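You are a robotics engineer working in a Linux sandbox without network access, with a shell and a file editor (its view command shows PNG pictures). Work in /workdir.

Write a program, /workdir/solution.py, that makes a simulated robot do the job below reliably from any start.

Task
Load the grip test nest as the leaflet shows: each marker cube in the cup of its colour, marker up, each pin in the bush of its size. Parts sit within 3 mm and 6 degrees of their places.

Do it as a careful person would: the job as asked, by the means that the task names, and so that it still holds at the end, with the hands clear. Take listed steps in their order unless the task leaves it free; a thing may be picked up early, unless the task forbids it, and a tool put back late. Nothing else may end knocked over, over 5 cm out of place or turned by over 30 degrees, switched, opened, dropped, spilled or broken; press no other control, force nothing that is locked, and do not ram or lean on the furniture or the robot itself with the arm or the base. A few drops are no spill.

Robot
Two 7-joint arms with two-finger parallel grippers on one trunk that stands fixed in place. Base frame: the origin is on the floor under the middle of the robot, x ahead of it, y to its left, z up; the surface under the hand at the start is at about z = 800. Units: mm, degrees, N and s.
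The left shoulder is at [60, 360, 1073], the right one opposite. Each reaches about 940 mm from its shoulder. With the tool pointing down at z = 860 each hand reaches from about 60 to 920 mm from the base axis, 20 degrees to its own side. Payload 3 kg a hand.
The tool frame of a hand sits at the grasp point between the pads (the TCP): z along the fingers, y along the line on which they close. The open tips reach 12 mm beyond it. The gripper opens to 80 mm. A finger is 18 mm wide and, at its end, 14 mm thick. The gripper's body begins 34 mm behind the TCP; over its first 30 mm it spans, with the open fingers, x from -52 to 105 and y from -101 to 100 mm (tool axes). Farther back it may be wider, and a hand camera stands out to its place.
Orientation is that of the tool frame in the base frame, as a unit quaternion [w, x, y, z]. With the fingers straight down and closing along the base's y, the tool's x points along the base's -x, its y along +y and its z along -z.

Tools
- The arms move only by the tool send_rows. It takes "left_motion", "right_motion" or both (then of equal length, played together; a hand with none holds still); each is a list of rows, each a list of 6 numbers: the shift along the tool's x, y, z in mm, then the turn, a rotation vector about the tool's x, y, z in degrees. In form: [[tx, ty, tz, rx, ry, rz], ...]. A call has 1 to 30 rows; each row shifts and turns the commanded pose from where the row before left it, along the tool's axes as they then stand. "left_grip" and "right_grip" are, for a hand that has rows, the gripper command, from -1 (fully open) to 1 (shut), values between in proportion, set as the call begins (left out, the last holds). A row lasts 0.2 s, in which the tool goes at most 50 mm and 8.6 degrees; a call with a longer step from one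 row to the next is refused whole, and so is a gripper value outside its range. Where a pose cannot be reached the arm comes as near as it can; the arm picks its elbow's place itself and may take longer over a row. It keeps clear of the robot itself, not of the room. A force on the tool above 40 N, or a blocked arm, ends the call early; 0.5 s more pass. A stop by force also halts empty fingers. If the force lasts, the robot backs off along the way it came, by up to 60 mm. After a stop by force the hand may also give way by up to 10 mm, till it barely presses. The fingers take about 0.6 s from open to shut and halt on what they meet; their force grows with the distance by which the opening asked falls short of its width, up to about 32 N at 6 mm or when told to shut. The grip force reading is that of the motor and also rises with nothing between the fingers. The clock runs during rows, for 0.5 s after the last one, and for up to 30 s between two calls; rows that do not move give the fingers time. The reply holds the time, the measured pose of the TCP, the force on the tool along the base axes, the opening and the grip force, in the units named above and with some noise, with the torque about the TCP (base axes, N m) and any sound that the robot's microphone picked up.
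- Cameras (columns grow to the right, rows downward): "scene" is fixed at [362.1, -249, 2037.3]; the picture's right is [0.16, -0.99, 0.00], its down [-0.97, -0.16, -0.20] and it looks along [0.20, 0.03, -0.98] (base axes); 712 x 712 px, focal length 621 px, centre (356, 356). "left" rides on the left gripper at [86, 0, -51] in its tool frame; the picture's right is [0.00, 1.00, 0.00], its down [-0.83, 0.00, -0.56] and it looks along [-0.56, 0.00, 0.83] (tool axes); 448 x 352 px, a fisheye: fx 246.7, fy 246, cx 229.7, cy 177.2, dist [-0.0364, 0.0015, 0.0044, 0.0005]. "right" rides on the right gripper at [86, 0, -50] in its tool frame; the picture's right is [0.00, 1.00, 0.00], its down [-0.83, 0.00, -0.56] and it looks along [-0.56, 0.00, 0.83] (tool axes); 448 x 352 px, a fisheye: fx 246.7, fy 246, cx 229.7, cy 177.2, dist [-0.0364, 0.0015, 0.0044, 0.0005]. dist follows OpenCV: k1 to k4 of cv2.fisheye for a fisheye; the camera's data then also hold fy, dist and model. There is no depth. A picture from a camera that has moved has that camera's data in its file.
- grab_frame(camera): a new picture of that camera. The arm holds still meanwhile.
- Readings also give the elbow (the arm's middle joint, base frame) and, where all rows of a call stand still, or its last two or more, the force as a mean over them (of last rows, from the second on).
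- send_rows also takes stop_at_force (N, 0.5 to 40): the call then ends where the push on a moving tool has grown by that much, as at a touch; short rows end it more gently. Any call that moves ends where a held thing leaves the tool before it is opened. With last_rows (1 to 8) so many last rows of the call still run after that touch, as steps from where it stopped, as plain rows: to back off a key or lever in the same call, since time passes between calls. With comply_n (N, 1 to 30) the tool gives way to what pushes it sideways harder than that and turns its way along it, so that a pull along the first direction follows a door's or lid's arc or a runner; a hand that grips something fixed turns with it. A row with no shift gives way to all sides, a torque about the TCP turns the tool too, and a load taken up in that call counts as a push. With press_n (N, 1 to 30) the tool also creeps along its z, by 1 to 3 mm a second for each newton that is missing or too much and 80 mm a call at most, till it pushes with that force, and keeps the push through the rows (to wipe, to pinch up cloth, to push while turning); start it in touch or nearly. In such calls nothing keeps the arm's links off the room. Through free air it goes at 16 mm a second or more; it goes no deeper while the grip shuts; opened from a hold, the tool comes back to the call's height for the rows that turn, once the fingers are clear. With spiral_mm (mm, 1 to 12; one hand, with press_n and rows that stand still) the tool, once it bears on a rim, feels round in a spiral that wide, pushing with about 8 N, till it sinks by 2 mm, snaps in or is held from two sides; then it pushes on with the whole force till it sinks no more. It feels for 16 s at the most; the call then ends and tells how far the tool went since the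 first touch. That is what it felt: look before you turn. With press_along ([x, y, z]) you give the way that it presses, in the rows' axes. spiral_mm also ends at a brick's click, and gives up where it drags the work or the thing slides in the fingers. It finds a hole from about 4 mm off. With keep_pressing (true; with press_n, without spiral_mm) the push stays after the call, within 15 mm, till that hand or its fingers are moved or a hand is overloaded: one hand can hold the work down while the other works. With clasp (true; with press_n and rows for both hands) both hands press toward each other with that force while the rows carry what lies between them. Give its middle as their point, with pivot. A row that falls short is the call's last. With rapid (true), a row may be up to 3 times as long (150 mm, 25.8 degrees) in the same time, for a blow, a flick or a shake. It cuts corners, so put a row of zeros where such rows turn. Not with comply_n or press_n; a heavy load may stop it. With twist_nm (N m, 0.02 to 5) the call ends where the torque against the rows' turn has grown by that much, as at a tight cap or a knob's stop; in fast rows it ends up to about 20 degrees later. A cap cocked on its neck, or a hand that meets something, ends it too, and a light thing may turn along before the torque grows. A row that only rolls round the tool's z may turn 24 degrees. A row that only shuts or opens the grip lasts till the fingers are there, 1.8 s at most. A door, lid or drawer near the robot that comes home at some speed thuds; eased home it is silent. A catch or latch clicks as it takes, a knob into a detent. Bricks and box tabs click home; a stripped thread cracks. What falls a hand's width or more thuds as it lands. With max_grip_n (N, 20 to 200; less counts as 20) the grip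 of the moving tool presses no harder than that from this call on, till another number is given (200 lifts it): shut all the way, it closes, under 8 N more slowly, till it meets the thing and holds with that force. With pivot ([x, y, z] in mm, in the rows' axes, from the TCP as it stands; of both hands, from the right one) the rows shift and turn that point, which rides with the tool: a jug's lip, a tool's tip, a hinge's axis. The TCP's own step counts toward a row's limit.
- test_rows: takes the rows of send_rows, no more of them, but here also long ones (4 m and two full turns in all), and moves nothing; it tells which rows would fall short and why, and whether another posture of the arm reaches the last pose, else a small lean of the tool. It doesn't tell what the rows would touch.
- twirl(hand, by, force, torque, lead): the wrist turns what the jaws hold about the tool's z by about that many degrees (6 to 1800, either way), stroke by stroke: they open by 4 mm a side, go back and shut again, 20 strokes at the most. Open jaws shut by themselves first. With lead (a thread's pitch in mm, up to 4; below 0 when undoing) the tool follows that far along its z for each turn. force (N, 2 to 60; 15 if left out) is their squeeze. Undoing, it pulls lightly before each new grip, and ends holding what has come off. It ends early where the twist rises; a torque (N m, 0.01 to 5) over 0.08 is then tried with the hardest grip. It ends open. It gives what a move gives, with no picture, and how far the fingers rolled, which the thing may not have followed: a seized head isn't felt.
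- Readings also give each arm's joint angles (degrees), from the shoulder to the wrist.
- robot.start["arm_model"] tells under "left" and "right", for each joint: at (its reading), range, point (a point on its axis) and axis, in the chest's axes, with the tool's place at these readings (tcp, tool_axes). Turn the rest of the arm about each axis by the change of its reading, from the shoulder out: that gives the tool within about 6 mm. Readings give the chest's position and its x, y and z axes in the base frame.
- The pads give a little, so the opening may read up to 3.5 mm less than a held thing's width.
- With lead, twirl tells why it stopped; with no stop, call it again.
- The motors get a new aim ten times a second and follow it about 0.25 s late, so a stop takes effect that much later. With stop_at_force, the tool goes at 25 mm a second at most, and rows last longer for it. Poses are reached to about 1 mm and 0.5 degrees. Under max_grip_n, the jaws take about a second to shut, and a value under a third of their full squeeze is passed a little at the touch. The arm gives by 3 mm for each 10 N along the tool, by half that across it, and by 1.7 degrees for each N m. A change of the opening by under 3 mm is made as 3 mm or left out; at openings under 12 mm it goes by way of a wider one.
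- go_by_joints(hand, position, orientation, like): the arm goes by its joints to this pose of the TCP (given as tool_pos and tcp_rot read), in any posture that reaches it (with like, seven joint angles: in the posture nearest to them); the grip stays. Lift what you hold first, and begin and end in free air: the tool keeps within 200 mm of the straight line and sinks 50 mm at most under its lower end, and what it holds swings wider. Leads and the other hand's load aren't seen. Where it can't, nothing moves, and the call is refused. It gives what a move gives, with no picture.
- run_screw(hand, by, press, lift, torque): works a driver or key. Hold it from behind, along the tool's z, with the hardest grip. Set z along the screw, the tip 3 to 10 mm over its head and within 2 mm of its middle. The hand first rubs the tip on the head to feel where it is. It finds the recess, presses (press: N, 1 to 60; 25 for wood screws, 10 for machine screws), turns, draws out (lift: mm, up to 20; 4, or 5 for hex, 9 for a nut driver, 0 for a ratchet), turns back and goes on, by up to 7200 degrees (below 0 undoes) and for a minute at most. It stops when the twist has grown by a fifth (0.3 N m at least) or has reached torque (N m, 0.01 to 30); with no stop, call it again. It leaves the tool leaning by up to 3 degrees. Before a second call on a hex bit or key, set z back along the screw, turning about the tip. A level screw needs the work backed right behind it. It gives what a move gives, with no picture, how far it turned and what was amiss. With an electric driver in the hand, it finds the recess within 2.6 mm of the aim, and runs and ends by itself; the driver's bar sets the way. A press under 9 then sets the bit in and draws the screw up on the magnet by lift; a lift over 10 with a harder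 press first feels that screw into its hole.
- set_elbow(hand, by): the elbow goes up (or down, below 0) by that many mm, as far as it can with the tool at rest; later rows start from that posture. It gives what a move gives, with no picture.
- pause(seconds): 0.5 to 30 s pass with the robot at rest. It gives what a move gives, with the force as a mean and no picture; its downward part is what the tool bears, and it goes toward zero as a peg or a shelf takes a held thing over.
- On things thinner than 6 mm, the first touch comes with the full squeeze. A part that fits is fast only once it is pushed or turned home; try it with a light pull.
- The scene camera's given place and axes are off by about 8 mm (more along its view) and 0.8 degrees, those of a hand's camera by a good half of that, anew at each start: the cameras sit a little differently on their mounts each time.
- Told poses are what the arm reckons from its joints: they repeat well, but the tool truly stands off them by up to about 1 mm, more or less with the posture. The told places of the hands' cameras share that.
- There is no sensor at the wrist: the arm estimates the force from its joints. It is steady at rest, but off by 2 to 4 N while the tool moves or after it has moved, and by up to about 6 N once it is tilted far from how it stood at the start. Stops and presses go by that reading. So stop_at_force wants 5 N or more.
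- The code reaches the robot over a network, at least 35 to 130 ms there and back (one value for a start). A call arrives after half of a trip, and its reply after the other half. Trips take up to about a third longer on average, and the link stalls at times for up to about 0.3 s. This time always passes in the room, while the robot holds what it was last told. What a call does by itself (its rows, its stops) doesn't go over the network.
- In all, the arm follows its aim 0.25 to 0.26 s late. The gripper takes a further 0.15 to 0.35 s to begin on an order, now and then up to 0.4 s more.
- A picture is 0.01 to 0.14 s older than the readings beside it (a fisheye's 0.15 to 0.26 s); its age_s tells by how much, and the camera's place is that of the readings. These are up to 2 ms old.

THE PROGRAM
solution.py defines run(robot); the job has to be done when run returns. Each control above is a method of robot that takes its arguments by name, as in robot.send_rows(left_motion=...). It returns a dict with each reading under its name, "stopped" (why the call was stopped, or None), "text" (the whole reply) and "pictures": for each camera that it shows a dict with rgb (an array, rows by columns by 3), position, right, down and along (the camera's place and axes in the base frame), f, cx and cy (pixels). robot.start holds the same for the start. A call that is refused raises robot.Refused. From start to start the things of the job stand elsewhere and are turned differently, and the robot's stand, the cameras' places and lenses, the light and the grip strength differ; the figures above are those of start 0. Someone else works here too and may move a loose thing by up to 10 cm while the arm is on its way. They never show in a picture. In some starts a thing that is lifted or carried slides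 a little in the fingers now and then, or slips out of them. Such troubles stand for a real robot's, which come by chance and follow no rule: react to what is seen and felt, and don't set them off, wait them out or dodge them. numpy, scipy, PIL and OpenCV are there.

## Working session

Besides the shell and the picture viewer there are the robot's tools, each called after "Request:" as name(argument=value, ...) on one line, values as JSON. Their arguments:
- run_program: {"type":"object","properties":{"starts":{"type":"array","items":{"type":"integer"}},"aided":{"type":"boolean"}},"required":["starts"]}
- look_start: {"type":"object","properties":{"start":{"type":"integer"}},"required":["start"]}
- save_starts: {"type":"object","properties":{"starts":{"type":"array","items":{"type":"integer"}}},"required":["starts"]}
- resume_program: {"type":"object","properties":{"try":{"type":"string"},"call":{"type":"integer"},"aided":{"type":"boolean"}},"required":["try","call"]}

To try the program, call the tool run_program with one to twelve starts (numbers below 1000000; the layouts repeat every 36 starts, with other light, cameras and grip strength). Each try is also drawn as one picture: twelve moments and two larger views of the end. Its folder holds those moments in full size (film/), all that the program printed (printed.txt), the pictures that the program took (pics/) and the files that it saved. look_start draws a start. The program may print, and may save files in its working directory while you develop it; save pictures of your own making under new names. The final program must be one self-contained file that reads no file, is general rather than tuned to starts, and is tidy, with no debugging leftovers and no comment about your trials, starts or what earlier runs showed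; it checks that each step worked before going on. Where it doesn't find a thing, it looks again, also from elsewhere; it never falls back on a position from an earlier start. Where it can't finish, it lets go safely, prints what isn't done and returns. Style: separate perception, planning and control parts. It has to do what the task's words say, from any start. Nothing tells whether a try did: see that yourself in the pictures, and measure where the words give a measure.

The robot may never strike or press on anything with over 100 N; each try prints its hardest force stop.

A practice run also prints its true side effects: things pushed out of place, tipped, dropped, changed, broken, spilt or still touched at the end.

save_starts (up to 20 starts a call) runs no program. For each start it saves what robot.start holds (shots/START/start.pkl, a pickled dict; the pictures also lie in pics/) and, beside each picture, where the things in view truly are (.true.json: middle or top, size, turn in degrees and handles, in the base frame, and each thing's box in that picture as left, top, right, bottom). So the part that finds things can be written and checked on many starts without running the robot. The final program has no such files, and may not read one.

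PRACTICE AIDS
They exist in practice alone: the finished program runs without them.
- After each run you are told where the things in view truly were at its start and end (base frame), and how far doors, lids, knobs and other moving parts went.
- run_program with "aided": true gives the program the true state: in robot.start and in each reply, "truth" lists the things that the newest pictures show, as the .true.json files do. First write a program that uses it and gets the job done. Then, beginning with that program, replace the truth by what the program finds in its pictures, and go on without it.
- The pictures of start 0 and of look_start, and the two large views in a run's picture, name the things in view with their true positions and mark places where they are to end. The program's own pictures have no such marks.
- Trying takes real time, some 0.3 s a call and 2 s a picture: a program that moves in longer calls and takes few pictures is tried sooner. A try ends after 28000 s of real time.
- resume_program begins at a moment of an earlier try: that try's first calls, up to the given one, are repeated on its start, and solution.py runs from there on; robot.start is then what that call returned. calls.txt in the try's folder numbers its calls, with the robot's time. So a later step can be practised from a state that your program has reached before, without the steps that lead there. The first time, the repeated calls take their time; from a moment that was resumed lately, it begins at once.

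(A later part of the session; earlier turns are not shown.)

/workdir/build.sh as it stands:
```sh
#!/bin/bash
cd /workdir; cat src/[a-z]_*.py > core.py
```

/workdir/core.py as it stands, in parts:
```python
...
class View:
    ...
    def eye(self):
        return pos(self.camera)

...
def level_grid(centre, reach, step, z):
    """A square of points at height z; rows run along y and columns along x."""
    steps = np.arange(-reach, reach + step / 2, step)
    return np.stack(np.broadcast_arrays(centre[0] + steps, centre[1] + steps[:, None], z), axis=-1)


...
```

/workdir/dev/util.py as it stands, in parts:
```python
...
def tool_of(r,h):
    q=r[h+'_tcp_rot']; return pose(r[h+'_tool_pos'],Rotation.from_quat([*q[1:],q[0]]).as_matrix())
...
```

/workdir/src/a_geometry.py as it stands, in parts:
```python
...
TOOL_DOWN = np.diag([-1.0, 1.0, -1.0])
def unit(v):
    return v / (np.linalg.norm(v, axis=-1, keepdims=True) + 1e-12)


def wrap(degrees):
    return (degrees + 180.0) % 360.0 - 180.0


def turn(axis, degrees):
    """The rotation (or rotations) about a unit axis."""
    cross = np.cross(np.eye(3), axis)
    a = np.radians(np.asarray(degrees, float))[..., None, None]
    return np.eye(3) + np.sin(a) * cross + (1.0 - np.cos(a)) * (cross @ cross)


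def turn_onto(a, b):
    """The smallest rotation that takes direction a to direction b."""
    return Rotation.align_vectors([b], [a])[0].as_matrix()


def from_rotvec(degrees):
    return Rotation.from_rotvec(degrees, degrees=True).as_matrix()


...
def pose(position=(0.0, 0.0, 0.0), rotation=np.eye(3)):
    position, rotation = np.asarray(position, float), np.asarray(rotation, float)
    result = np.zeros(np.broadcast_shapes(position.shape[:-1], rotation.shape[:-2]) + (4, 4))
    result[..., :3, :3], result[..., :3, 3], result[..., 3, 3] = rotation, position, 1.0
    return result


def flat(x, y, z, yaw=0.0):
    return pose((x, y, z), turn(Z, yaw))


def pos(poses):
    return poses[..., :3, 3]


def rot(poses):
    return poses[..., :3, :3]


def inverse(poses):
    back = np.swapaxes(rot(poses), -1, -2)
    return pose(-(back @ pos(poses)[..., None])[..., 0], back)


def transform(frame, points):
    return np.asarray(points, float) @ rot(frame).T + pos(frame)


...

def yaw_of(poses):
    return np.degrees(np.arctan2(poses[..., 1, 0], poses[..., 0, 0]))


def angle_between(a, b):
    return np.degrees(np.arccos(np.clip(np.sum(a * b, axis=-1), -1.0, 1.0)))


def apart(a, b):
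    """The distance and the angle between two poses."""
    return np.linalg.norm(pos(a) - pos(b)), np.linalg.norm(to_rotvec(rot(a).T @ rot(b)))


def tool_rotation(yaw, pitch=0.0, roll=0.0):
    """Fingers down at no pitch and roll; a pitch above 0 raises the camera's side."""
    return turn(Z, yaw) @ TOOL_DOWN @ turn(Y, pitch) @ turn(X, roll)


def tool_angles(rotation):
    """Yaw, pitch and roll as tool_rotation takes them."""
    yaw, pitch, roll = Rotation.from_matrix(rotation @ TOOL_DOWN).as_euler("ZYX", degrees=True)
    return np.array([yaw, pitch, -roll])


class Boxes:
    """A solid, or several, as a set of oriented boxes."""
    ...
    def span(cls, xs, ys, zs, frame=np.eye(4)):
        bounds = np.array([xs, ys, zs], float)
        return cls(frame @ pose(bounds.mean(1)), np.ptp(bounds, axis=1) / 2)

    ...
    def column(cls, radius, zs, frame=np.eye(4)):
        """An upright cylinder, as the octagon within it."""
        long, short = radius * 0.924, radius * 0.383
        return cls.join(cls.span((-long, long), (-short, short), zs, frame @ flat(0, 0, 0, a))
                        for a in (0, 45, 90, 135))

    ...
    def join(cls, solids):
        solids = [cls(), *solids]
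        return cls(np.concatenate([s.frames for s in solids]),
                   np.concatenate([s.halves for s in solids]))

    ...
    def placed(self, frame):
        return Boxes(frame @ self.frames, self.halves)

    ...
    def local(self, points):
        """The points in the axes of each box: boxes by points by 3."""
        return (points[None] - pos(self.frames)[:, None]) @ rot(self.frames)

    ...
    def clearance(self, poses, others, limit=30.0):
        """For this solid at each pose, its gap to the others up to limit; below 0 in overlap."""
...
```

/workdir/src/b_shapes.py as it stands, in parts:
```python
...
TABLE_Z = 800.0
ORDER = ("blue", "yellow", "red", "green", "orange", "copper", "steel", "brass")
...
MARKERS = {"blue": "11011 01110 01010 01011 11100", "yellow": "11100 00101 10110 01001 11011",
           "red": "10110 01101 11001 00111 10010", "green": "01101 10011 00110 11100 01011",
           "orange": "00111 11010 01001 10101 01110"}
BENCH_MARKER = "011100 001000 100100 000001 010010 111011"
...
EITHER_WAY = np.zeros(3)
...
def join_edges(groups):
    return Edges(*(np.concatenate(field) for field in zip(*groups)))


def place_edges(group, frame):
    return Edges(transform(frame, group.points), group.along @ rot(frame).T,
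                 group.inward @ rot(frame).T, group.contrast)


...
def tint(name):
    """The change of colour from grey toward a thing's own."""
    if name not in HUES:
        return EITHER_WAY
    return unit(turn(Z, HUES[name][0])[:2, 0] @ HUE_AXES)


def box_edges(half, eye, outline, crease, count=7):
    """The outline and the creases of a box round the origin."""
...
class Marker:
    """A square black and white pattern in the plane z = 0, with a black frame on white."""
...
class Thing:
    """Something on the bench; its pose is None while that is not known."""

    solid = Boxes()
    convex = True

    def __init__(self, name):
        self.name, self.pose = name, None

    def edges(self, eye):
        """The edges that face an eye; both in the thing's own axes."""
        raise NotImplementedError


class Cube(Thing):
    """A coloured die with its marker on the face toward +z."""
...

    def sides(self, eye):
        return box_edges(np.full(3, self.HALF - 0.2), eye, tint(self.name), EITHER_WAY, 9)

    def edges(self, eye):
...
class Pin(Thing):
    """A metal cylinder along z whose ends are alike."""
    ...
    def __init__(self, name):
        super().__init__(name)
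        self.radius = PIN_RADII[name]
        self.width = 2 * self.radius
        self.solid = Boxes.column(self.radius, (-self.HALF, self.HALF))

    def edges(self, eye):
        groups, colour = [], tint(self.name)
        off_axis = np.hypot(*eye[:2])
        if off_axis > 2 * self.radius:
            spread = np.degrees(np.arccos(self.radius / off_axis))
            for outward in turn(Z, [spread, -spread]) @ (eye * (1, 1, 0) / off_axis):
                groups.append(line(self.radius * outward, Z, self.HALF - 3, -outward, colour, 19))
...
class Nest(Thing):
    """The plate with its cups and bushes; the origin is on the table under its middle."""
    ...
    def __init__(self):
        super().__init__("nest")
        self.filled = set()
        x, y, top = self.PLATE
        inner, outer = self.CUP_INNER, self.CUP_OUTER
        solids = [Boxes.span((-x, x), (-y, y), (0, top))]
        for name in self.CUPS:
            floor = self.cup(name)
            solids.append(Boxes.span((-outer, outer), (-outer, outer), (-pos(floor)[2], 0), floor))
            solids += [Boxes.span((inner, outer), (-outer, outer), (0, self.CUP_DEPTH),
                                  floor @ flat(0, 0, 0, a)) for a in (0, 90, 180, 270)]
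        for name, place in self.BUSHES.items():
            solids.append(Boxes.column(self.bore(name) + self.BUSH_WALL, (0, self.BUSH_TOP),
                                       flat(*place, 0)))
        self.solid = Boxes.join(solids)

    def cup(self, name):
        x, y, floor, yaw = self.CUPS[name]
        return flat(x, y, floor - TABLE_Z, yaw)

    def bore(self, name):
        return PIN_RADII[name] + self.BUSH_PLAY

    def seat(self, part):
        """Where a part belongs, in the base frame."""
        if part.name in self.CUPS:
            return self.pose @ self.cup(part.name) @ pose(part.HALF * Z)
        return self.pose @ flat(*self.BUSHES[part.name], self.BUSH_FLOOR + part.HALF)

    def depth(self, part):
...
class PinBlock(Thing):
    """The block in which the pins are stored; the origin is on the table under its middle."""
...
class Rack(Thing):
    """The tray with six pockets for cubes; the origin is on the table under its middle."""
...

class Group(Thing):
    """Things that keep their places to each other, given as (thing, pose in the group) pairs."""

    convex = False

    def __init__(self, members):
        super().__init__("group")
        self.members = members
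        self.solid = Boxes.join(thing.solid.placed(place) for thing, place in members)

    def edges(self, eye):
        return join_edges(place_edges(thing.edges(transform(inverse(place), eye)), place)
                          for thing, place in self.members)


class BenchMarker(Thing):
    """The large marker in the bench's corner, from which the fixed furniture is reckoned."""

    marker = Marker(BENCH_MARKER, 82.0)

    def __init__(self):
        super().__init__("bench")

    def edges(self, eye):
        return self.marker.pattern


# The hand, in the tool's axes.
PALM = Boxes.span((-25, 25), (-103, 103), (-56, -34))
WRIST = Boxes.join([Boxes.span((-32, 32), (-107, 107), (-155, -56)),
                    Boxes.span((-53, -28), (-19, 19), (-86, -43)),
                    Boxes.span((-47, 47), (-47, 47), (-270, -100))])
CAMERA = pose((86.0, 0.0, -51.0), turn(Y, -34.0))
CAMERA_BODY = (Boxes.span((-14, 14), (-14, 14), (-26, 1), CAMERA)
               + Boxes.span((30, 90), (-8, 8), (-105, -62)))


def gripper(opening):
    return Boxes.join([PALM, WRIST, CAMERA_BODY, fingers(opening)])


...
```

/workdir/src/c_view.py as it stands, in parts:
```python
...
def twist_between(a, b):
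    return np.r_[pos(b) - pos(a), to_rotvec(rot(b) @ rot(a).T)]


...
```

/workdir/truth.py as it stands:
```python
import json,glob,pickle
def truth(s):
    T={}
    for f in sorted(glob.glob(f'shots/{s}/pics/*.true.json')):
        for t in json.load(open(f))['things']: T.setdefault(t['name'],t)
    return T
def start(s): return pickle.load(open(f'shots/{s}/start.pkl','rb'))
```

View /workdir/v/a.png

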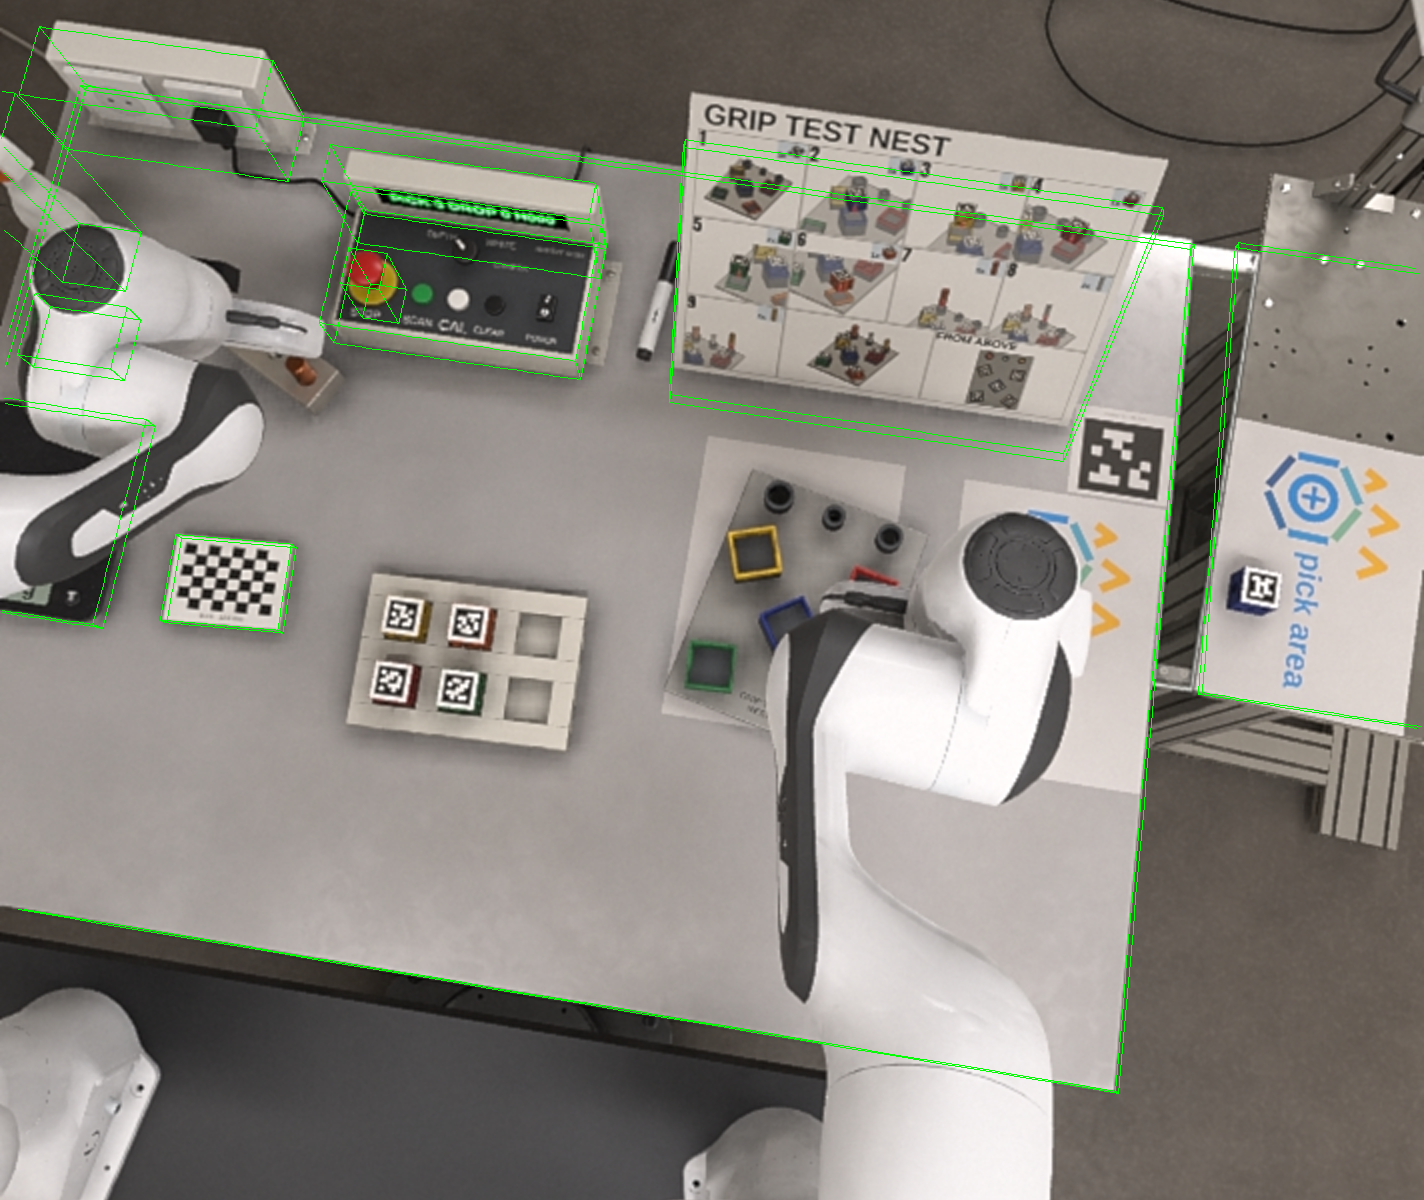

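View /workdir/v/b.png

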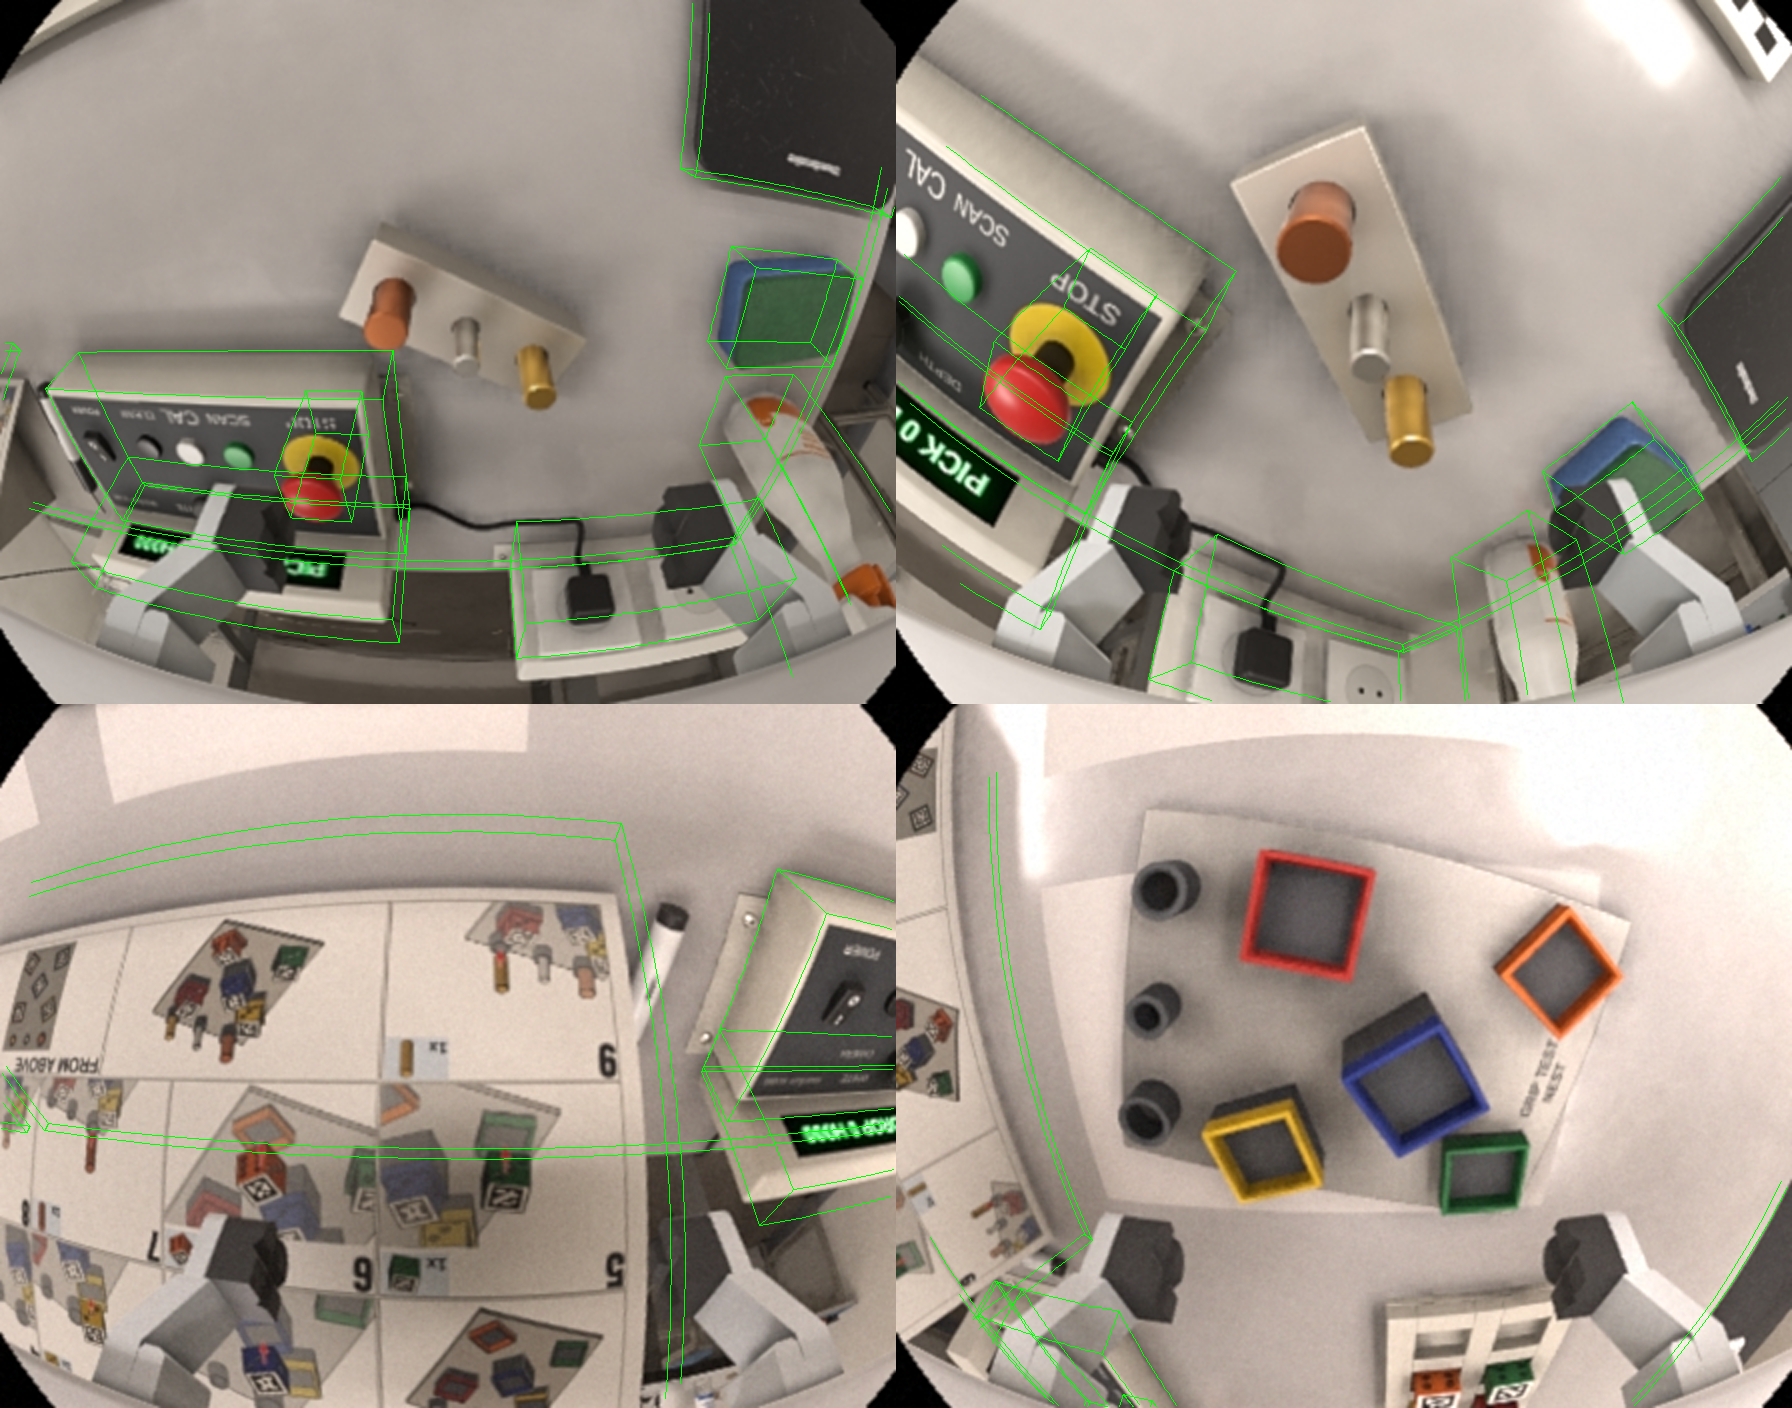

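```bash
cd /workdir && python3 - <<'E'
p='src/b_shapes.py'; s=open(p).read()
a=s.index('class Group(Thing):'); b=s.index("# The hand, in the tool's axes.")
s=s[:a]+'''class Group(Thing):
    """A holder with its contents, which hide some of its edges and may add their own."""

    convex = False

    def __init__(self, holder, contents, with_edges):
        super().__init__(holder.name)
        members = [(holder, np.eye(4)), *contents]
        self.shown = members if with_edges else members[:1]
        self.solid = Boxes.join(thing.solid.placed(place) for thing, place in members)

    def edges(self, eye):
        return join_edges(place_edges(thing.edges(transform(inverse(place), eye)), place)
                          for thing, place in self.shown)


class Bench(Thing):
    """The bench and its furniture, in the axes of the large marker in its corner."""

    TOP = Boxes.span((-1193, 56), (-630, 255), (-30, 0))
    marker = Marker(BENCH_MARKER, 82.0)
    solid = Boxes.join([
        Boxes.span((-479, -59), (0, 12), (0, 300), pose((0, 23, 0), turn(X, -28))),  # leaflet
        Boxes.span((-525, -490), (40, 170), (0, 18)),  # pen
        Boxes.span((-840, -576), (-3, 150), (0, 50)),  # console
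        Boxes.span((-835, -580), (20, 120), (0, 80)),  # its controls
        Boxes.span((-840, -576), (110, 160), (0, 125)),  # its display
        Boxes.span((-954, -828), (-329, -231), (0, 15)),  # chequered board
        Boxes.span((-1181, -1011), (-345, -125), (0, 21)),  # scale
        Boxes.span((-1156, -1056), (-80, -10), (0, 32)),  # sponge
        Boxes.span((-1166, -1071), (15, 105), (0, 260)),  # spray bottle
        Boxes.span((-1186, -936), (175, 255), (0, 115))])  # socket

    def __init__(self):
        super().__init__("bench")

    def edges(self, eye):
        return self.marker.pattern


TABLE = Boxes.span((0, 1600), (-1600, 1600), (TABLE_Z - 300, TABLE_Z))

'''+s[b:]
s=s.replace('''    """Something on the bench; its pose is None while that is not known."""
''','''    """Something on the bench: its pose (None while not known) and the thing that holds it."""
''').replace("self.name, self.pose = name, None","self.name, self.pose, self.holder = name, None, None")
s=s.replace('''        self.solid = Boxes.join(solids)

    def edges(self, eye):
        middle = self.HALVES[2] * Z
        groups = [place''','''        self.solid = Boxes.join(solids)

    def slot(self, cube):
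        """A cube in its pocket, in the rack's axes."""
        return flat(*self.POCKETS[cube.name], self.FLOOR + cube.HALF)

    def edges(self, eye):
        middle = self.HALVES[2] * Z
        groups = [place''')
s=s.replace('''    def seat(self, part):
        """Where a part belongs, in the base frame."""
        if part.name in self.CUPS:
            return self.pose @ self.cup(part.name) @ pose(part.HALF * Z)
        return self.pose @ flat(*self.BUSHES[part.name], self.BUSH_FLOOR + part.HALF)
''','''    def slot(self, part):
        """Where a part belongs, in the nest's axes."""
        if part.name in self.CUPS:
            return self.cup(part.name) @ pose(part.HALF * Z)
        return flat(*self.BUSHES[part.name], self.BUSH_FLOOR + part.HALF)

    def seat(self, part):
        return self.pose @ self.slot(part)
''')
s=s.replace('''    def sides(self, eye):
        return box_edges(np.full(3, self.HALF - 0.2), eye, tint(self.name), EITHER_WAY, 9)
''','''    def misfit(self, place, wanted):
        """How far, in mm and degrees, the cube at one pose is from another."""
        return apart(place, wanted)

    def sides(self, eye):
        return box_edges(np.full(3, self.HALF - 0.2), eye, tint(self.name), EITHER_WAY, 9)
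''')
s=s.replace('''        self.solid = Boxes.column(self.radius, (-self.HALF, self.HALF))

''','''        self.solid = Boxes.column(self.radius, (-self.HALF, self.HALF))

    def misfit(self, place, wanted):
        """How far, in mm and degrees, the pin at one pose is from another."""
        angle = angle_between(rot(place)[:, 2], rot(wanted)[:, 2])
        return np.linalg.norm(pos(place) - pos(wanted)), min(angle, 180.0 - angle)

''')
open(p,'w').write(s)
E
cat > src/f_plan.py <<'E'
# ======================================================================================
# Planning
# ======================================================================================

HANDS = ("right", "left")
SHOULDERS = {"right": np.array([60.0, -360.0, 1073.0]), "left": np.array([60.0, 360.0, 1073.0])}
PARKED = {"right": pose((320.0, -620.0, 1120.0), tool_rotation(-30.0)),
          "left": pose((320.0, 620.0, 1120.0), tool_rotation(30.0))}
MIRROR = np.diag([1.0, -1.0, 1.0, 1.0])  # the left arm is the mirror image of the right
UPPER_ARM, FOREARM, HAND = np.array([[82.5, 0, 316.0], [-82.5, 0, 384.0], [-88.0, 0, 207.0]])
STRAIGHT_ELBOW = 26.76
WRIST_RANGES = np.array([[-164.0, 164.0], [-33.0, 179.0], [-209.0, 119.0]])
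FINGER_GAP = 6.0  # between a part and each open finger
REGRASP_COST, FLIP_COST = 10.0, 15.0


def posture(hand, tools):
    """For each tool pose, the easiest posture with the elbow up.

    Returns the degrees of room to its nearest limit (below 0 out of reach) and its last joint.
    """
    tools = MIRROR @ tools @ MIRROR if hand == "left" else tools
    q7 = np.arange(WRIST_RANGES[2, 0] + 4, WRIST_RANGES[2, 1], 5.0)
    flange = rot(tools)[:, None] @ turn(Z, -q7)
    reach = pos(tools)[:, None] - flange @ HAND - SHOULDERS["right"]
    a, b = np.linalg.norm(UPPER_ARM), np.linalg.norm(FOREARM)
    bend = np.degrees(np.arccos(np.clip((np.sum(reach ** 2, -1) - a * a - b * b) / (2 * a * b), -1, 1)))
    q4 = STRAIGHT_ELBOW + bend
    from_elbow = turn(Y, -q4) @ UPPER_ARM + FOREARM
    from_flange = np.einsum("nkij,nki->nkj", flange, reach)
    cosine = from_elbow[..., 2] / np.hypot(from_flange[..., 0], from_flange[..., 2])
    spread = np.multiply.outer((1, -1), np.arccos(np.clip(cosine, -1, 1)))
    q6 = wrap(np.degrees(spread - np.arctan2(from_flange[..., 0], from_flange[..., 2])))
    turned = (turn(Y, q6) @ from_flange[..., None])[..., 0]
    q5 = wrap(bearing(from_elbow) - bearing(turned))
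    elbow = flange @ turn(Y, -q6) @ turn(Z, -q5) @ turn(Y, -q4) @ UPPER_ARM
    swivel = angle_between(unit(np.cross(reach, elbow)), unit(np.cross(reach, Z)))
    limits = [bend - 10.0, 174.0 - q4, 65.0 - swivel, np.where(np.abs(cosine) < 1, 180.0, -1.0)]
    for angle, (low, high) in zip((q5, q6, q7), WRIST_RANGES):
        limits += [angle - low, high - angle]
    room = functools.reduce(np.minimum, limits)
    ease = np.concatenate(np.minimum(room, 20.0) - 0.05 * swivel, axis=1)
    best = ease.argmax(1)
    return np.concatenate(room, axis=1)[np.arange(len(best)), best], np.tile(q7, 2)[best]


def strain(hand, tools, body, obstacles, gap=6.0):
    """A cost for how near each tool pose is to the arm's limits and to things; inf if too near."""
    cost = np.full(len(tools), np.inf)
    near = np.linalg.norm(pos(tools) - HAND[2] * rot(tools)[..., 2] - SHOULDERS[hand], axis=1) < 810
    if near.any():
        room, last_joint = posture(hand, tools[near])
        cost[near] = np.where(room > 3, (np.maximum(20 - room, 0) / 6) ** 2 + np.abs(last_joint) / 150, np.inf)
    usable = np.isfinite(cost)
    if usable.any():
        clear = body.clearance(tools[usable], obstacles, 2 * gap) / gap
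        cost[usable] += np.where(clear > 0.15, 8 * np.maximum(1 - clear, 0) + (2 - clear) / 2, np.inf)
    return cost


def cheapest(costs, extra):
    """The index and the total of the cheapest option; extra(indices) adds the costly part."""
    order = np.argsort(costs)[:np.isfinite(costs).sum()]
    best, total = None, np.inf
    for start in range(0, len(order), 200):
        batch = order[start:start + 200]
        if costs[batch[0]] >= total:
            break
        totals = costs[batch] + extra(batch)
        if totals.min() < total:
            best, total = batch[totals.argmin()], totals.min()
    return best, total


def lean(tools):
    return angle_between(rot(tools)[..., 2], -Z)


def way_out(tool):
    """The direction nearest to up in which the open fingers slide off a part."""
    closing = rot(tool)[:, 1]
    return unit(Z - closing[2] * closing)


def open_for(part):
    return part.width + 2 * FINGER_GAP


def holds(part):
    """Ways to hold a part: closing directions, points in it with their costs, and pitches."""
    centre, axes = pos(part.pose), rot(part.pose).T
    if isinstance(part, Cube):
        points = [(centre + lift * Z, cost) for lift, cost in ((11.0, 0.0), (14.0, 1.5), (5.0, 0.5))]
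        return np.r_[axes, -axes], points, (0, -10, 10, -20, 20, -28, -33, 30, 40, 45, 50, 55, 60)
    axis = axes[2] * np.copysign(1.0, axes[2, 2])
    side = unit(np.cross(axis, Z)) if axis[2] < 0.99 else axes[0]
    closing = turn(axis, np.arange(0, 360, 15)) @ side
    if axis[2] > 0.8:
        return closing, [(centre + 14.0 * axis, 0.0), (centre + 20.0 * axis, 2.0)], (0, -12, -22, -32, 15, 30)
    points = [(centre + along * axis + lift * Z, lift / 5 + abs(along) / 30)
              for along in (0.0, -14.0, 14.0) for lift in (0.0, 4.0, 6.0, 8.0, 10.0)]
    return closing[::12], points, (0, -12, -22, -26, -30, 15, 30)


def grasps(part):
    """Tool poses in which the fingers can take the part, with a cost for each."""
    closings, points, pitches = holds(part)
    tools, costs = [], []
    for closing, (point, cost), pitch in itertools.product(closings, points, pitches):
        if abs(closing[2]) < 0.72:
            down = unit(closing[2] * closing - Z)
            axes = np.c_[np.cross(closing, down), closing, down] @ turn(Y, pitch)
            for short in (0.0, 9.0) if pitch >= 40 else (0.0,):
                tools.append(pose(point - short * unit(axes[:, 2] * (1, 1, 0)), axes))
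                costs.append(cost + short / 6)
    tools = np.array(tools)
    return tools, costs + lean(tools) / 15


def seat_options(world, part, grips):
    """Poses of the part in its seat: the grip's index, the pose and a cost for each."""
    seats = world.nest.seat(part)[None]
    if isinstance(part, Pin):
        ends = np.array([np.eye(3), turn(X, 180)])[:, None]
        seats = seats @ pose(rotation=turn(Z, np.arange(0, 360, 15)) @ ends).reshape(-1, 4, 4)
    index, which = np.divmod(np.arange(len(grips) * len(seats)), len(seats))
    tilt = lean(seats[which] @ inverse(grips)[index])
    return index, seats[which], np.where(tilt < (40 if isinstance(part, Pin) else 68), tilt / 30, np.inf)


def free_spots(world, part, hand, origin):
    """A few bare places on the bench within easy reach of both this hand and the right one."""
    grid = level_grid((600.0, -100.0), 500.0, 20.0, TABLE_Z + 5.0).reshape(-1, 3)
    on_top = world.bench.TOP.placed(world.bench.pose)
    inland = (on_top.halves[0] - np.abs(on_top.local(grid)[0]))[:, :2].min(1)
    bare = np.minimum(world.solids(part).distance(grid), inland - 20.0)
    cost = np.where(bare > 45.0, np.maximum(120.0 - bare, 0.0) / 25, np.inf)
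    for side in {hand, "right"}:
        radius = np.linalg.norm((grid - SHOULDERS[side])[:, :2], axis=1)
        cost += np.maximum(np.abs(radius - 550.0) - 130.0, 0.0) / 25
    for end in (origin, pos(world.nest.seat(part))):
        cost += np.linalg.norm(grid - end, axis=1) / 300
    spots = []
    while len(spots) < 3 and np.isfinite(cost.min()):
        spots.append((grid[cost.argmin()] - 5.0 * Z, cost.min()))
        cost[np.linalg.norm(grid - grid[cost.argmin()], axis=1) < 90.0] = np.inf
    return [(spot, value - spots[0][1]) for spot, value in spots]


def rest_cost(world, part, places):
    """How much work is left once the part rests on the bench at these poses."""
    axis = rot(places)[:, :, 2]
    flips = 1 - np.round(axis[:, 2] if isinstance(part, Cube) else np.abs(axis[:, 2]))
    # A quarter turn of the wrist brings up the side that faces the shoulder.
    facing = np.abs(wrap(bearing(axis) - bearing(SHOULDERS["right"] - pos(places))))
    if isinstance(part, Cube):
        askew = np.abs(wrap(yaw_of(places) - yaw_of(world.nest.seat(part))))
        awkward = np.select([flips == 0, flips == 1], [askew / 90, facing / 20])
    else:
        awkward = flips * np.minimum(facing, 180 - facing) / 20
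    return REGRASP_COST + FLIP_COST * flips + awkward


def rest_options(world, part, grips, spots):
    """Poses of the part on the bare bench: the grip's index, the pose and a cost for each."""
    indices, places, costs = [], [], []
    for index, grip in enumerate(grips):
        if isinstance(part, Cube):
            stances = [(axis, part.HALF) for axis in rot(grip).T]
        else:
            stances = [(rot(grip)[:, 2], part.HALF), (unit(np.cross(rot(grip)[:, 2], Y)), part.radius)]
        for (axis, height), (spot, cost) in itertools.product(stances, spots):
            up = axis * -np.sign(axis[2])
            tilt = angle_between(up, -Z)
            if tilt < 69:
                tools = turn(Z, np.arange(0, 360, 20)) @ TOOL_DOWN @ turn_onto(up, -Z)
                places.append(pose(spot + height * Z, tools @ rot(grip)))
                indices += [index] * len(tools)
                costs += [cost + tilt / 30] * len(tools)
    places = np.reshape(places, (-1, 4, 4))
    return np.array(indices, int), places, costs + rest_cost(world, part, places)


# One carry: the hand, the part's pose in the tool's axes, its next pose, and whether that is its seat.
Transfer = namedtuple("Transfer", "hand grip target seated cost")


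def plan_place(world, part, hand, grips, costs, origin):
    """The best place for the part in any of these grips: its seat, or else a rest on the bench."""
    body, obstacles = gripper(open_for(part)), world.obstacles(part)
    best = Transfer(hand, None, None, False, np.inf)
    for seated in (True, False):
        if seated:
            index, places, extra = seat_options(world, part, grips)
        elif best.cost > costs.min() + REGRASP_COST:
            index, places, extra = rest_options(world, part, grips, free_spots(world, part, hand, origin))
        else:
            break
        tools = places @ inverse(grips)[index]
        choice, total = cheapest(costs[index] + extra,
                                 lambda batch: strain(hand, tools[batch], body, obstacles))
        if total < best.cost:
            best = Transfer(hand, grips[index[choice]], places[choice], seated, total)
    return best if np.isfinite(best.cost) else None


def plan_transfer(world, part, failed=()):
    """The best next carry for a part at rest, but not by a (hand, tool pose) that has failed."""
    tools, own_costs = grasps(part)
    plans = []
    for hand in HANDS:
        costs = own_costs + strain(hand, tools, gripper(open_for(part)), world.obstacles(part))
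        for side, tool in failed:
            alike = np.einsum("nij,ij->n", rot(tools), rot(tool)) > 1 + 2 * np.cos(np.radians(9.0))
            costs += 20.0 * (side == hand) * alike * (np.linalg.norm(pos(tools) - pos(tool), axis=1) < 30)
        usable = np.isfinite(costs)
        if usable.any():
            plans.append(plan_place(world, part, hand, inverse(tools[usable]) @ part.pose,
                                    costs[usable], pos(part.pose)))
    return min(filter(None, plans), key=lambda plan: plan.cost, default=None)


def plan_view(world, hand, target, heading, distance):
    """A tool pose that shows the target, from about that many degrees off the arm's direction."""
    offset, pitch, farther = (grid.ravel() for grid in np.meshgrid(
        np.arange(-90, 91, 15), (0, -12, -24, 15), (0, 50, 100, 170, 250)))
    axes = tool_rotation(bearing(target - SHOULDERS[hand]) + heading + offset, pitch)
    tools = pose(target - axes @ pos(CAMERA) - (distance + farther)[:, None] * (axes @ rot(CAMERA)[:, 2]), axes)
    body, obstacles = gripper(80.0), world.obstacles()
    choice, _ = cheapest(np.abs(offset) / 15 + np.abs(pitch) / 12 + farther / 50,
                         lambda batch: strain(hand, tools[batch], body, obstacles, gap=40.0))
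    return None if choice is None else tools[choice]


def between(start, goal, step=10.0, turn_step=4.0):
    """Poses along the straight way from start to goal, without the start."""
    distance, angle = apart(start, goal)
    shares = np.linspace(0, 1, 1 + max(1, int(np.ceil(max(distance / step, angle / turn_step)))))[1:, None]
    twist = twist_between(start, goal)
    return pose(pos(start) + shares * twist[:3], from_rotvec(shares * twist[3:]) @ rot(start))


def plan_path(hand, start, last_joint, goal, body, obstacles, margin):
    """Poses from start to goal that pass over the obstacles and keep the wrist in its range."""
    first, last = tool_angles(rot(start)), tool_angles(rot(goal))
    swing = wrap(bearing(pos(goal) - SHOULDERS[hand]) - bearing(pos(start) - SHOULDERS[hand]))
    swing -= (1 if hand == "right" else -1) * (posture(hand, goal[None])[1][0] - last_joint)
    last[0] = first[0] + swing + wrap(last[0] - first[0] - swing)
    count = int(max(apart(start, goal)[0] / 18.0, np.linalg.norm(last - first) / 4.0)) + 2
    path = pose(np.linspace(pos(start), pos(goal), count), tool_rotation(*np.linspace(first, last, count).T))
    close = np.ones(count, bool)
    while close.any():
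        close[close] = body.clearance(path[close], obstacles, margin) < margin
        path[close, 2, 3] += 6.0
    heights = path[:, 2, 3]
    heights = np.minimum(np.maximum.accumulate(heights), np.maximum.accumulate(heights[::-1])[::-1])
    path[:, 2, 3] = (heights - 12.0 * np.abs(np.subtract.outer(range(count), range(count)))).max(1)
    return np.concatenate([path, goal[None]])


E
python3 - <<'E'
p='/workdir/src/a_geometry.py'; s=open(p).read()
s=s.replace('''def yaw_of(poses):
    return np.degrees(np.arctan2(poses[..., 1, 0], poses[..., 0, 0]))
''','''def bearing(vectors):
    return np.degrees(np.arctan2(vectors[..., 1], vectors[..., 0]))


def yaw_of(poses):
    return bearing(rot(poses)[..., 0])
''')
s=s.replace('''    return Rotation.align_vectors([b], [a])[0].as_matrix()
''','''    return turn(unit(np.cross(a, b)), angle_between(a, b))
''')
open(p,'w').write(s)
E
cat > src/e_world.py <<'E'
class World:
    def __init__(self):
        self.bench, self.nest, self.rack, self.block = Bench(), Nest(), Rack(), PinBlock()
        self.parts = [Cube(name) if name in MARKERS else Pin(name) for name in ORDER]
        self.things = [self.bench, self.nest, self.rack, self.block, *self.parts]

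    def solids(self, *without):
        return Boxes.join(thing.solid.placed(thing.pose) for thing in self.things
                          if thing.pose is not None and thing not in without)

    def obstacles(self, *without):
        return TABLE + self.solids(*without)


E
./build.sh
cat > dev/t_plan.py <<'E'
from util import *
import time
def true_world(s):
    T=truth(s); W=World(); P={p.name:p for p in W.parts}
    t=lambda n,z=None: flat(*T[n]['centre'][:2],T[n]['centre'][2] if z is None else z,T[n]['yaw'])
    W.nest.pose=t('grip test nest',800)
    for p in W.parts: p.pose=t(p.name+(' marker cube' if p.name in MARKERS else ' pin'))
    W.bench.pose=flat(*(pos(P['blue'].pose)[:2]+(128,139)),800,-90)
    W.rack.pose=P['green'].pose@inverse(W.rack.slot(P['green'])); W.block.pose=P['steel'].pose@inverse(W.block.slot(P['steel']))
    return W
def show(h,tool,W,p):
    room,q7=posture(h,tool[None]); c=gripper(open_for(p)).clearance(tool[None],W.obstacles(p))[0]
    return '%s y%4.0f p%3.0f rm%3.0f q%4.0f c%2.0f'%(pos(tool).round().astype(int),*tool_angles(rot(tool))[:2],room[0],q7[0],c)
def play(W,p,verbose=True):
    out=[]
    for k in range(6):
        t0=time.time(); pl=plan_transfer(W,p); dt=time.time()-t0
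        if pl is None: out.append('NONE'); print('  NO PLAN',p.name); break
        if verbose: print('  %-6s %s %s -> %s %s cost %.1f %.1fs'%(p.name,pl.hand[0],show(pl.hand,p.pose@inverse(pl.grip),W,p),show(pl.hand,pl.target@inverse(pl.grip),W,p),'SEAT' if pl.seated else 'rest',pl.cost,dt))
        out.append('%s%.0f'%(pl.hand[0],pl.cost)); p.pose=pl.target
        if pl.seated: break
    return p.name[:3]+':'+','.join(out)
if __name__=='__main__':
    for h in HANDS:
        S=start(0); print(posture(h,tool_of(S,h)[None]),S[h+'_joint angles'])
    print(tool_angles(tool_rotation(30,20,10)))
    starts=[int(a) for a in sys.argv[1:]]
    for s in starts or range(36):
        W=true_world(s); print(s,' '.join(play(W,p,bool(starts)) for p in W.parts),flush=True)
E
python3 dev/t_plan.py 0 30
```

```text
(array([51.5]), array([15.])) [8.8, -7.9, 5.4, 122.5, 0.8, 65.4, 13.8]
(array([56.64]), array([5.])) [3.9, -5.1, 2.0, 117.3, 0.2, 67.9, 5.9]
[30. 20. 10.]
  blue   r [ 707 -745  830] y  -3 p  0 rm 35 q -30 c18 -> [ 592 -289  872] y  33 p  0 rm 44 q -25 c 6 SEAT cost 0.9 0.1s
  yellow r [544  93 841] y   1 p  0 rm 63 q  40 c 5 -> [ 664 -242  859] y  18 p  0 rm 61 q  -5 c 9 SEAT cost 4.0 0.1s
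  red    r [478  90 841] y  91 p  0 rm 61 q -45 c 7 -> [ 639 -361  859] y  78 p  0 rm 53 q -80 c 9 SEAT cost 3.0 0.2s
  green  l [480  24 841] y -88 p  0 rm 44 q -50 c 5 -> [ 545 -216  845] y -87 p  0 rm 35 q -35 c 9 SEAT cost 4.2 0.1s
  orange r [546  27 841] y  92 p  0 rm 63 q -55 c 7 -> [ 520 -336  845] y  48 p  0 rm 29 q -45 c 9 SEAT cost 2.8 0.3s
  copper l [779 248 850] y  17 p  0 rm 45 q  25 c 8 -> [340 -40 844] y -60 p  0 rm 34 q  -5 c30 rest cost 10.5 0.2s
  copper r [340 -40 844] y  45 p  0 rm 22 q   5 c30 -> [ 730 -257  852] y   3 p  0 rm 60 q   5 c11 SEAT cost 0.2 0.5s
  steel  l [799 286 850] y -73 p  0 rm 39 q -65 c 8 -> [340 -40 844] y -60 p  0 rm 34 q  -5 c30 rest cost 10.8 0.2s
  steel  r [340 -40 844] y  45 p  0 rm 22 q   5 c30 -> [ 717 -315  852] y -12 p  0 rm 64 q  15 c11 SEAT cost 0.3 0.4s
  brass  l [818 323 850] y   2 p  0 rm 32 q   5 c 8 -> [340 -40 844] y -60 p  0 rm 34 q  -5 c30 rest cost 10.4 0.2s
  brass  r [340 -40 844] y  45 p  0 rm 22 q   5 c30 -> [ 705 -374  852] y -12 p  0 rm 64 q  10 c11 SEAT cost 0.2 0.4s
0 blu:r1 yel:r4 red:r3 gre:l4 ora:r3 cop:l11,r0 ste:l11,r0 bra:l10,r0
  blue   r [ 848 -795  833] y 177 p 60 rm 10 q 105 c 9 -> [ 746 -336  875] y-150 p 60 rm 40 q  35 c 7 SEAT cost 13.5 0.0s
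  yellow l [765  69 841] y  -8 p  0 rm 31 q  15 c 5 -> [520 -40 833] y   0 p  0 rm 60 q  40 c21 rest cost 14.0 0.1s
  yellow r [520 -40 830] y  -0 p  0 rm 49 q  35 c18 -> [ 828 -288  856] y  15 p  0 rm 26 q -10 c 6 SEAT cost 0.8 0.4s
  red    r [700  77 841] y  82 p  0 rm 24 q -50 c 7 -> [ 797 -406  859] y  75 p  0 rm 41 q -80 c 9 SEAT cost 3.0 0.2s
  green  r [692  11 841] y  83 p  0 rm 43 q -55 c 5 -> [ 710 -257  845] y  90 p  0 rm 64 q -80 c 9 SEAT cost 4.6 0.1s
  orange r [757   3 841] y  83 p  0 rm 18 q -55 c 7 -> [ 679 -375  845] y  45 p  0 rm 62 q -45 c 9 SEAT cost 3.0 0.1s
  copper l [828 221 850] y  31 p  0 rm 21 q  40 c 8 -> [520 -20 844] y -40 p  0 rm 57 q   0 c30 rest cost 10.6 0.2s
  copper r [520 -20 844] y  35 p 15 rm 64 q   0 c30 -> [ 892 -307  852] y-180 p 15 rm 19 q-175 c 9 SEAT cost 3.0 0.3s
  steel  l [838 262 850] y  31 p  0 rm 19 q  40 c 8 -> [520 -40 844] y -40 p  0 rm 60 q   0 c30 rest cost 10.6 0.1s
  steel  r [520 -40 844] y  35 p-12 rm 41 q   0 c30 -> [ 877 -365  852] y  15 p-12 rm 23 q -20 c 9 SEAT cost 1.6 0.3s
  brass  l [848 303 850] y   1 p  0 rm 15 q   5 c 8 -> [520 -40 844] y -40 p  0 rm 60 q   0 c30 rest cost 11.0 0.2s
  brass  r [520 -40 844] y  35 p-12 rm 41 q   0 c30 -> [ 861 -422  852] y   0 p-12 rm 30 q  -5 c 9 SEAT cost 1.5 0.3s
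30 blu:r14 yel:l14,r1 red:r3 gre:r5 ora:r3 cop:l11,r3 ste:l11,r2 bra:l11,r1
```

```bash
cd /workdir && sed -i 's/def strain(hand, tools, body, obstacles, gap=6.0)/def strain(hand, tools, body, obstacles, gap=5.0)/; s/((11.0, 0.0), (14.0, 1.5), (5.0, 0.5))/((11.0, 0.0), (14.0, 3.0), (5.0, 0.5))/' src/f_plan.py && ./build.sh && time python3 dev/t_plan.py; cat runs/005_start30/calls.txt | cut -c1-260 | sed -n '40,75p'
```

```text
(array([51.5]), array([15.])) [8.8, -7.9, 5.4, 122.5, 0.8, 65.4, 13.8]
(array([56.64]), array([5.])) [3.9, -5.1, 2.0, 117.3, 0.2, 67.9, 5.9]
[30. 20. 10.]
0 blu:r1 yel:r4 red:r3 gre:l4 ora:r3 cop:l10,r0 ste:l11,r0 bra:l10,r0
1 blu:r7 yel:r4 red:r4 gre:r5 ora:r3 cop:r7 ste:r7 bra:r3
2 blu:r6 yel:r4 red:r4 gre:r5 ora:r4 cop:l10,r0 ste:l10,r0 bra:l10,r0
3 blu:r5 yel:r4 red:r4 gre:r5 ora:r4 cop:l10 ste:l10,r0 bra:l10,r0
4 blu:r3 yel:r4 red:r3 gre:r4 ora:r3 cop:l10,r0 ste:l10,r0 bra:l10,r0
5 blu:r1 yel:l9 red:r11 gre:l4 ora:r11 cop:l3 ste:l10,r0 bra:l10,r0
6 blu:r3 yel:l9 red:r4 gre:l4 ora:r11 cop:l4 ste:l10,r0 bra:l10,r0
7 blu:r3 yel:r9 red:r3 gre:r4 ora:r3 cop:l10,r0 ste:l10,r0 bra:l10,r0
8 blu:r1 yel:l14,r1 red:r8 gre:r4 ora:r7 cop:l12,r0 ste:l11,r0 bra:l10,r0
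9 blu:r1 yel:l14,r1 red:r6 gre:r4 ora:l4 cop:l10,r0 ste:l10,r0 bra:l10,r0
10 blu:r8 yel:r4 red:r4 gre:r5 ora:r4 cop:l11,r1 ste:l11,r2 bra:l10,r1
11 blu:r6 yel:r4 red:r4 gre:r5 ora:r4 cop:l10,r0 ste:l10,r0 bra:l10,r0
12 blu:r3 yel:r4 red:r4 gre:r5 ora:r3 cop:r3 ste:r5 bra:l10,r0
13 blu:r3 yel:r4 red:r4 gre:r5 ora:r4 cop:l11,r0 ste:l11,r0 bra:l10,r0
14 blu:r4 yel:r9 red:r4 gre:r5 ora:r4 cop:r5 ste:l10,r0 bra:l10,r0
15 blu:r1 yel:r4 red:r4 gre:l4 ora:r4 cop:l3 ste:l11,r0 bra:l10,r0
16 blu:r11 yel:r4 red:r3 gre:r4 ora:r3 cop:l11,r1 ste:l10,r0 bra:l10,r0
17 blu:r3 yel:r4 red:r4 gre:r5 ora:r3 cop:r3 ste:r5 bra:r5
18 blu:r7 yel:r4 red:r3 gre:r5 ora:r3 cop:r3 ste:r5 bra:r9
19 blu:r1 yel:r4 red:r3 gre:l4 ora:r3 cop:l6 ste:l10,r0 bra:l10,r0
20 blu:r8 yel:r4 red:r3 gre:r5 ora:r3 cop:l12,r0 ste:l10,r0 bra:l10,r0
21 blu:r8 yel:l16,r1 red:r4 gre:r5 ora:r10 cop:r10 ste:l11,r2 bra:l10,r1
22 blu:r3 yel:r4 red:r4 gre:r5 ora:r3 cop:r6 ste:l10,r0 bra:l10,r0
23 blu:r7 yel:r7 red:r4 gre:r5 ora:r4 cop:l11,r0 ste:l11,r0 bra:l10,r0
24 blu:r1 yel:r4 red:r4 gre:l4 ora:r4 cop:l7 ste:l10,r0 bra:l10,r0
25 blu:r7 yel:r4 red:r3 gre:r4 ora:r3 cop:r5 ste:l10,r0 bra:l10,r0
26 blu:r1 yel:r4 red:r3 gre:l4 ora:r3 cop:l11,r0 ste:l11,r0 bra:l10,r0
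27 blu:r1 yel:r5 red:r3 gre:r4 ora:r3 cop:l10,r0 ste:l10,r0 bra:l10,r0
28 blu:r1 yel:r4 red:r3 gre:l4 ora:r3 cop:l10,r0 ste:l10,r0 bra:l10,r0
29 blu:r7 yel:r4 red:r4 gre:r5 ora:r3 cop:l11,r1 ste:l11,r0 bra:l12,r0
30 blu:r15 yel:l14,r1 red:r3 gre:r5 ora:r3 cop:l10,r3 ste:l10,r1 bra:l11,r1
31 blu:r10 yel:r4 red:r3 gre:r4 ora:r3 cop:r3 ste:r6 bra:l10,r0
32 blu:r3 yel:r4 red:r4 gre:l4 ora:r4 cop:r7 ste:l10,r0 bra:l10,r0
33 blu:r1 yel:r4 red:r4 gre:r5 ora:r4 cop:l8 ste:l10,r0 bra:l10,r0
34 blu:r7 yel:r4 red:r4 gre:r5 ora:r4 cop:r0 ste:r2 bra:r2
35 blu:r8 yel:r9 red:r3 gre:r4 ora:r3 cop:l12,r0 ste:l10,r0 bra:l10,r0
40 39.1 s send_rows
41 39.2 s grab_frame
42 43.6 s send_rows
43 43.9 s grab_frame
44 46.1 s send_rows
45 46.2 s grab_frame
46 47.4 s send_rows
47 47.5 s grab_frame
48 50.5 s send_rows
49 52.7 s send_rows
50 54.1 s send_rows
51 58.3 s send_rows
52 58.4 s grab_frame
53 62.0 s send_rows
54 62.0 s grab_frame
55 65.6 s send_rows
56 65.7 s grab_frame
57 67.9 s send_rows
58 68.0 s grab_frame
59 69.2 s send_rows
60 69.3 s grab_frame
61 72.0 s send_rows
62 72.1 s grab_frame
63 73.3 s send_rows
64 73.4 s grab_frame
65 74.7 s send_rows
66 74.8 s grab_frame
67 77.2 s send_rows
68 78.4 s send_rows
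69 78.5 s grab_frame
70 81.7 s send_rows
71 81.8 s grab_frame
72 85.3 s send_rows
73 85.4 s grab_frame
74 87.6 s send_rows
75 87.7 s grab_frame
real	1m12.712s
user	1m8.106s
sys	0m4.757s
```

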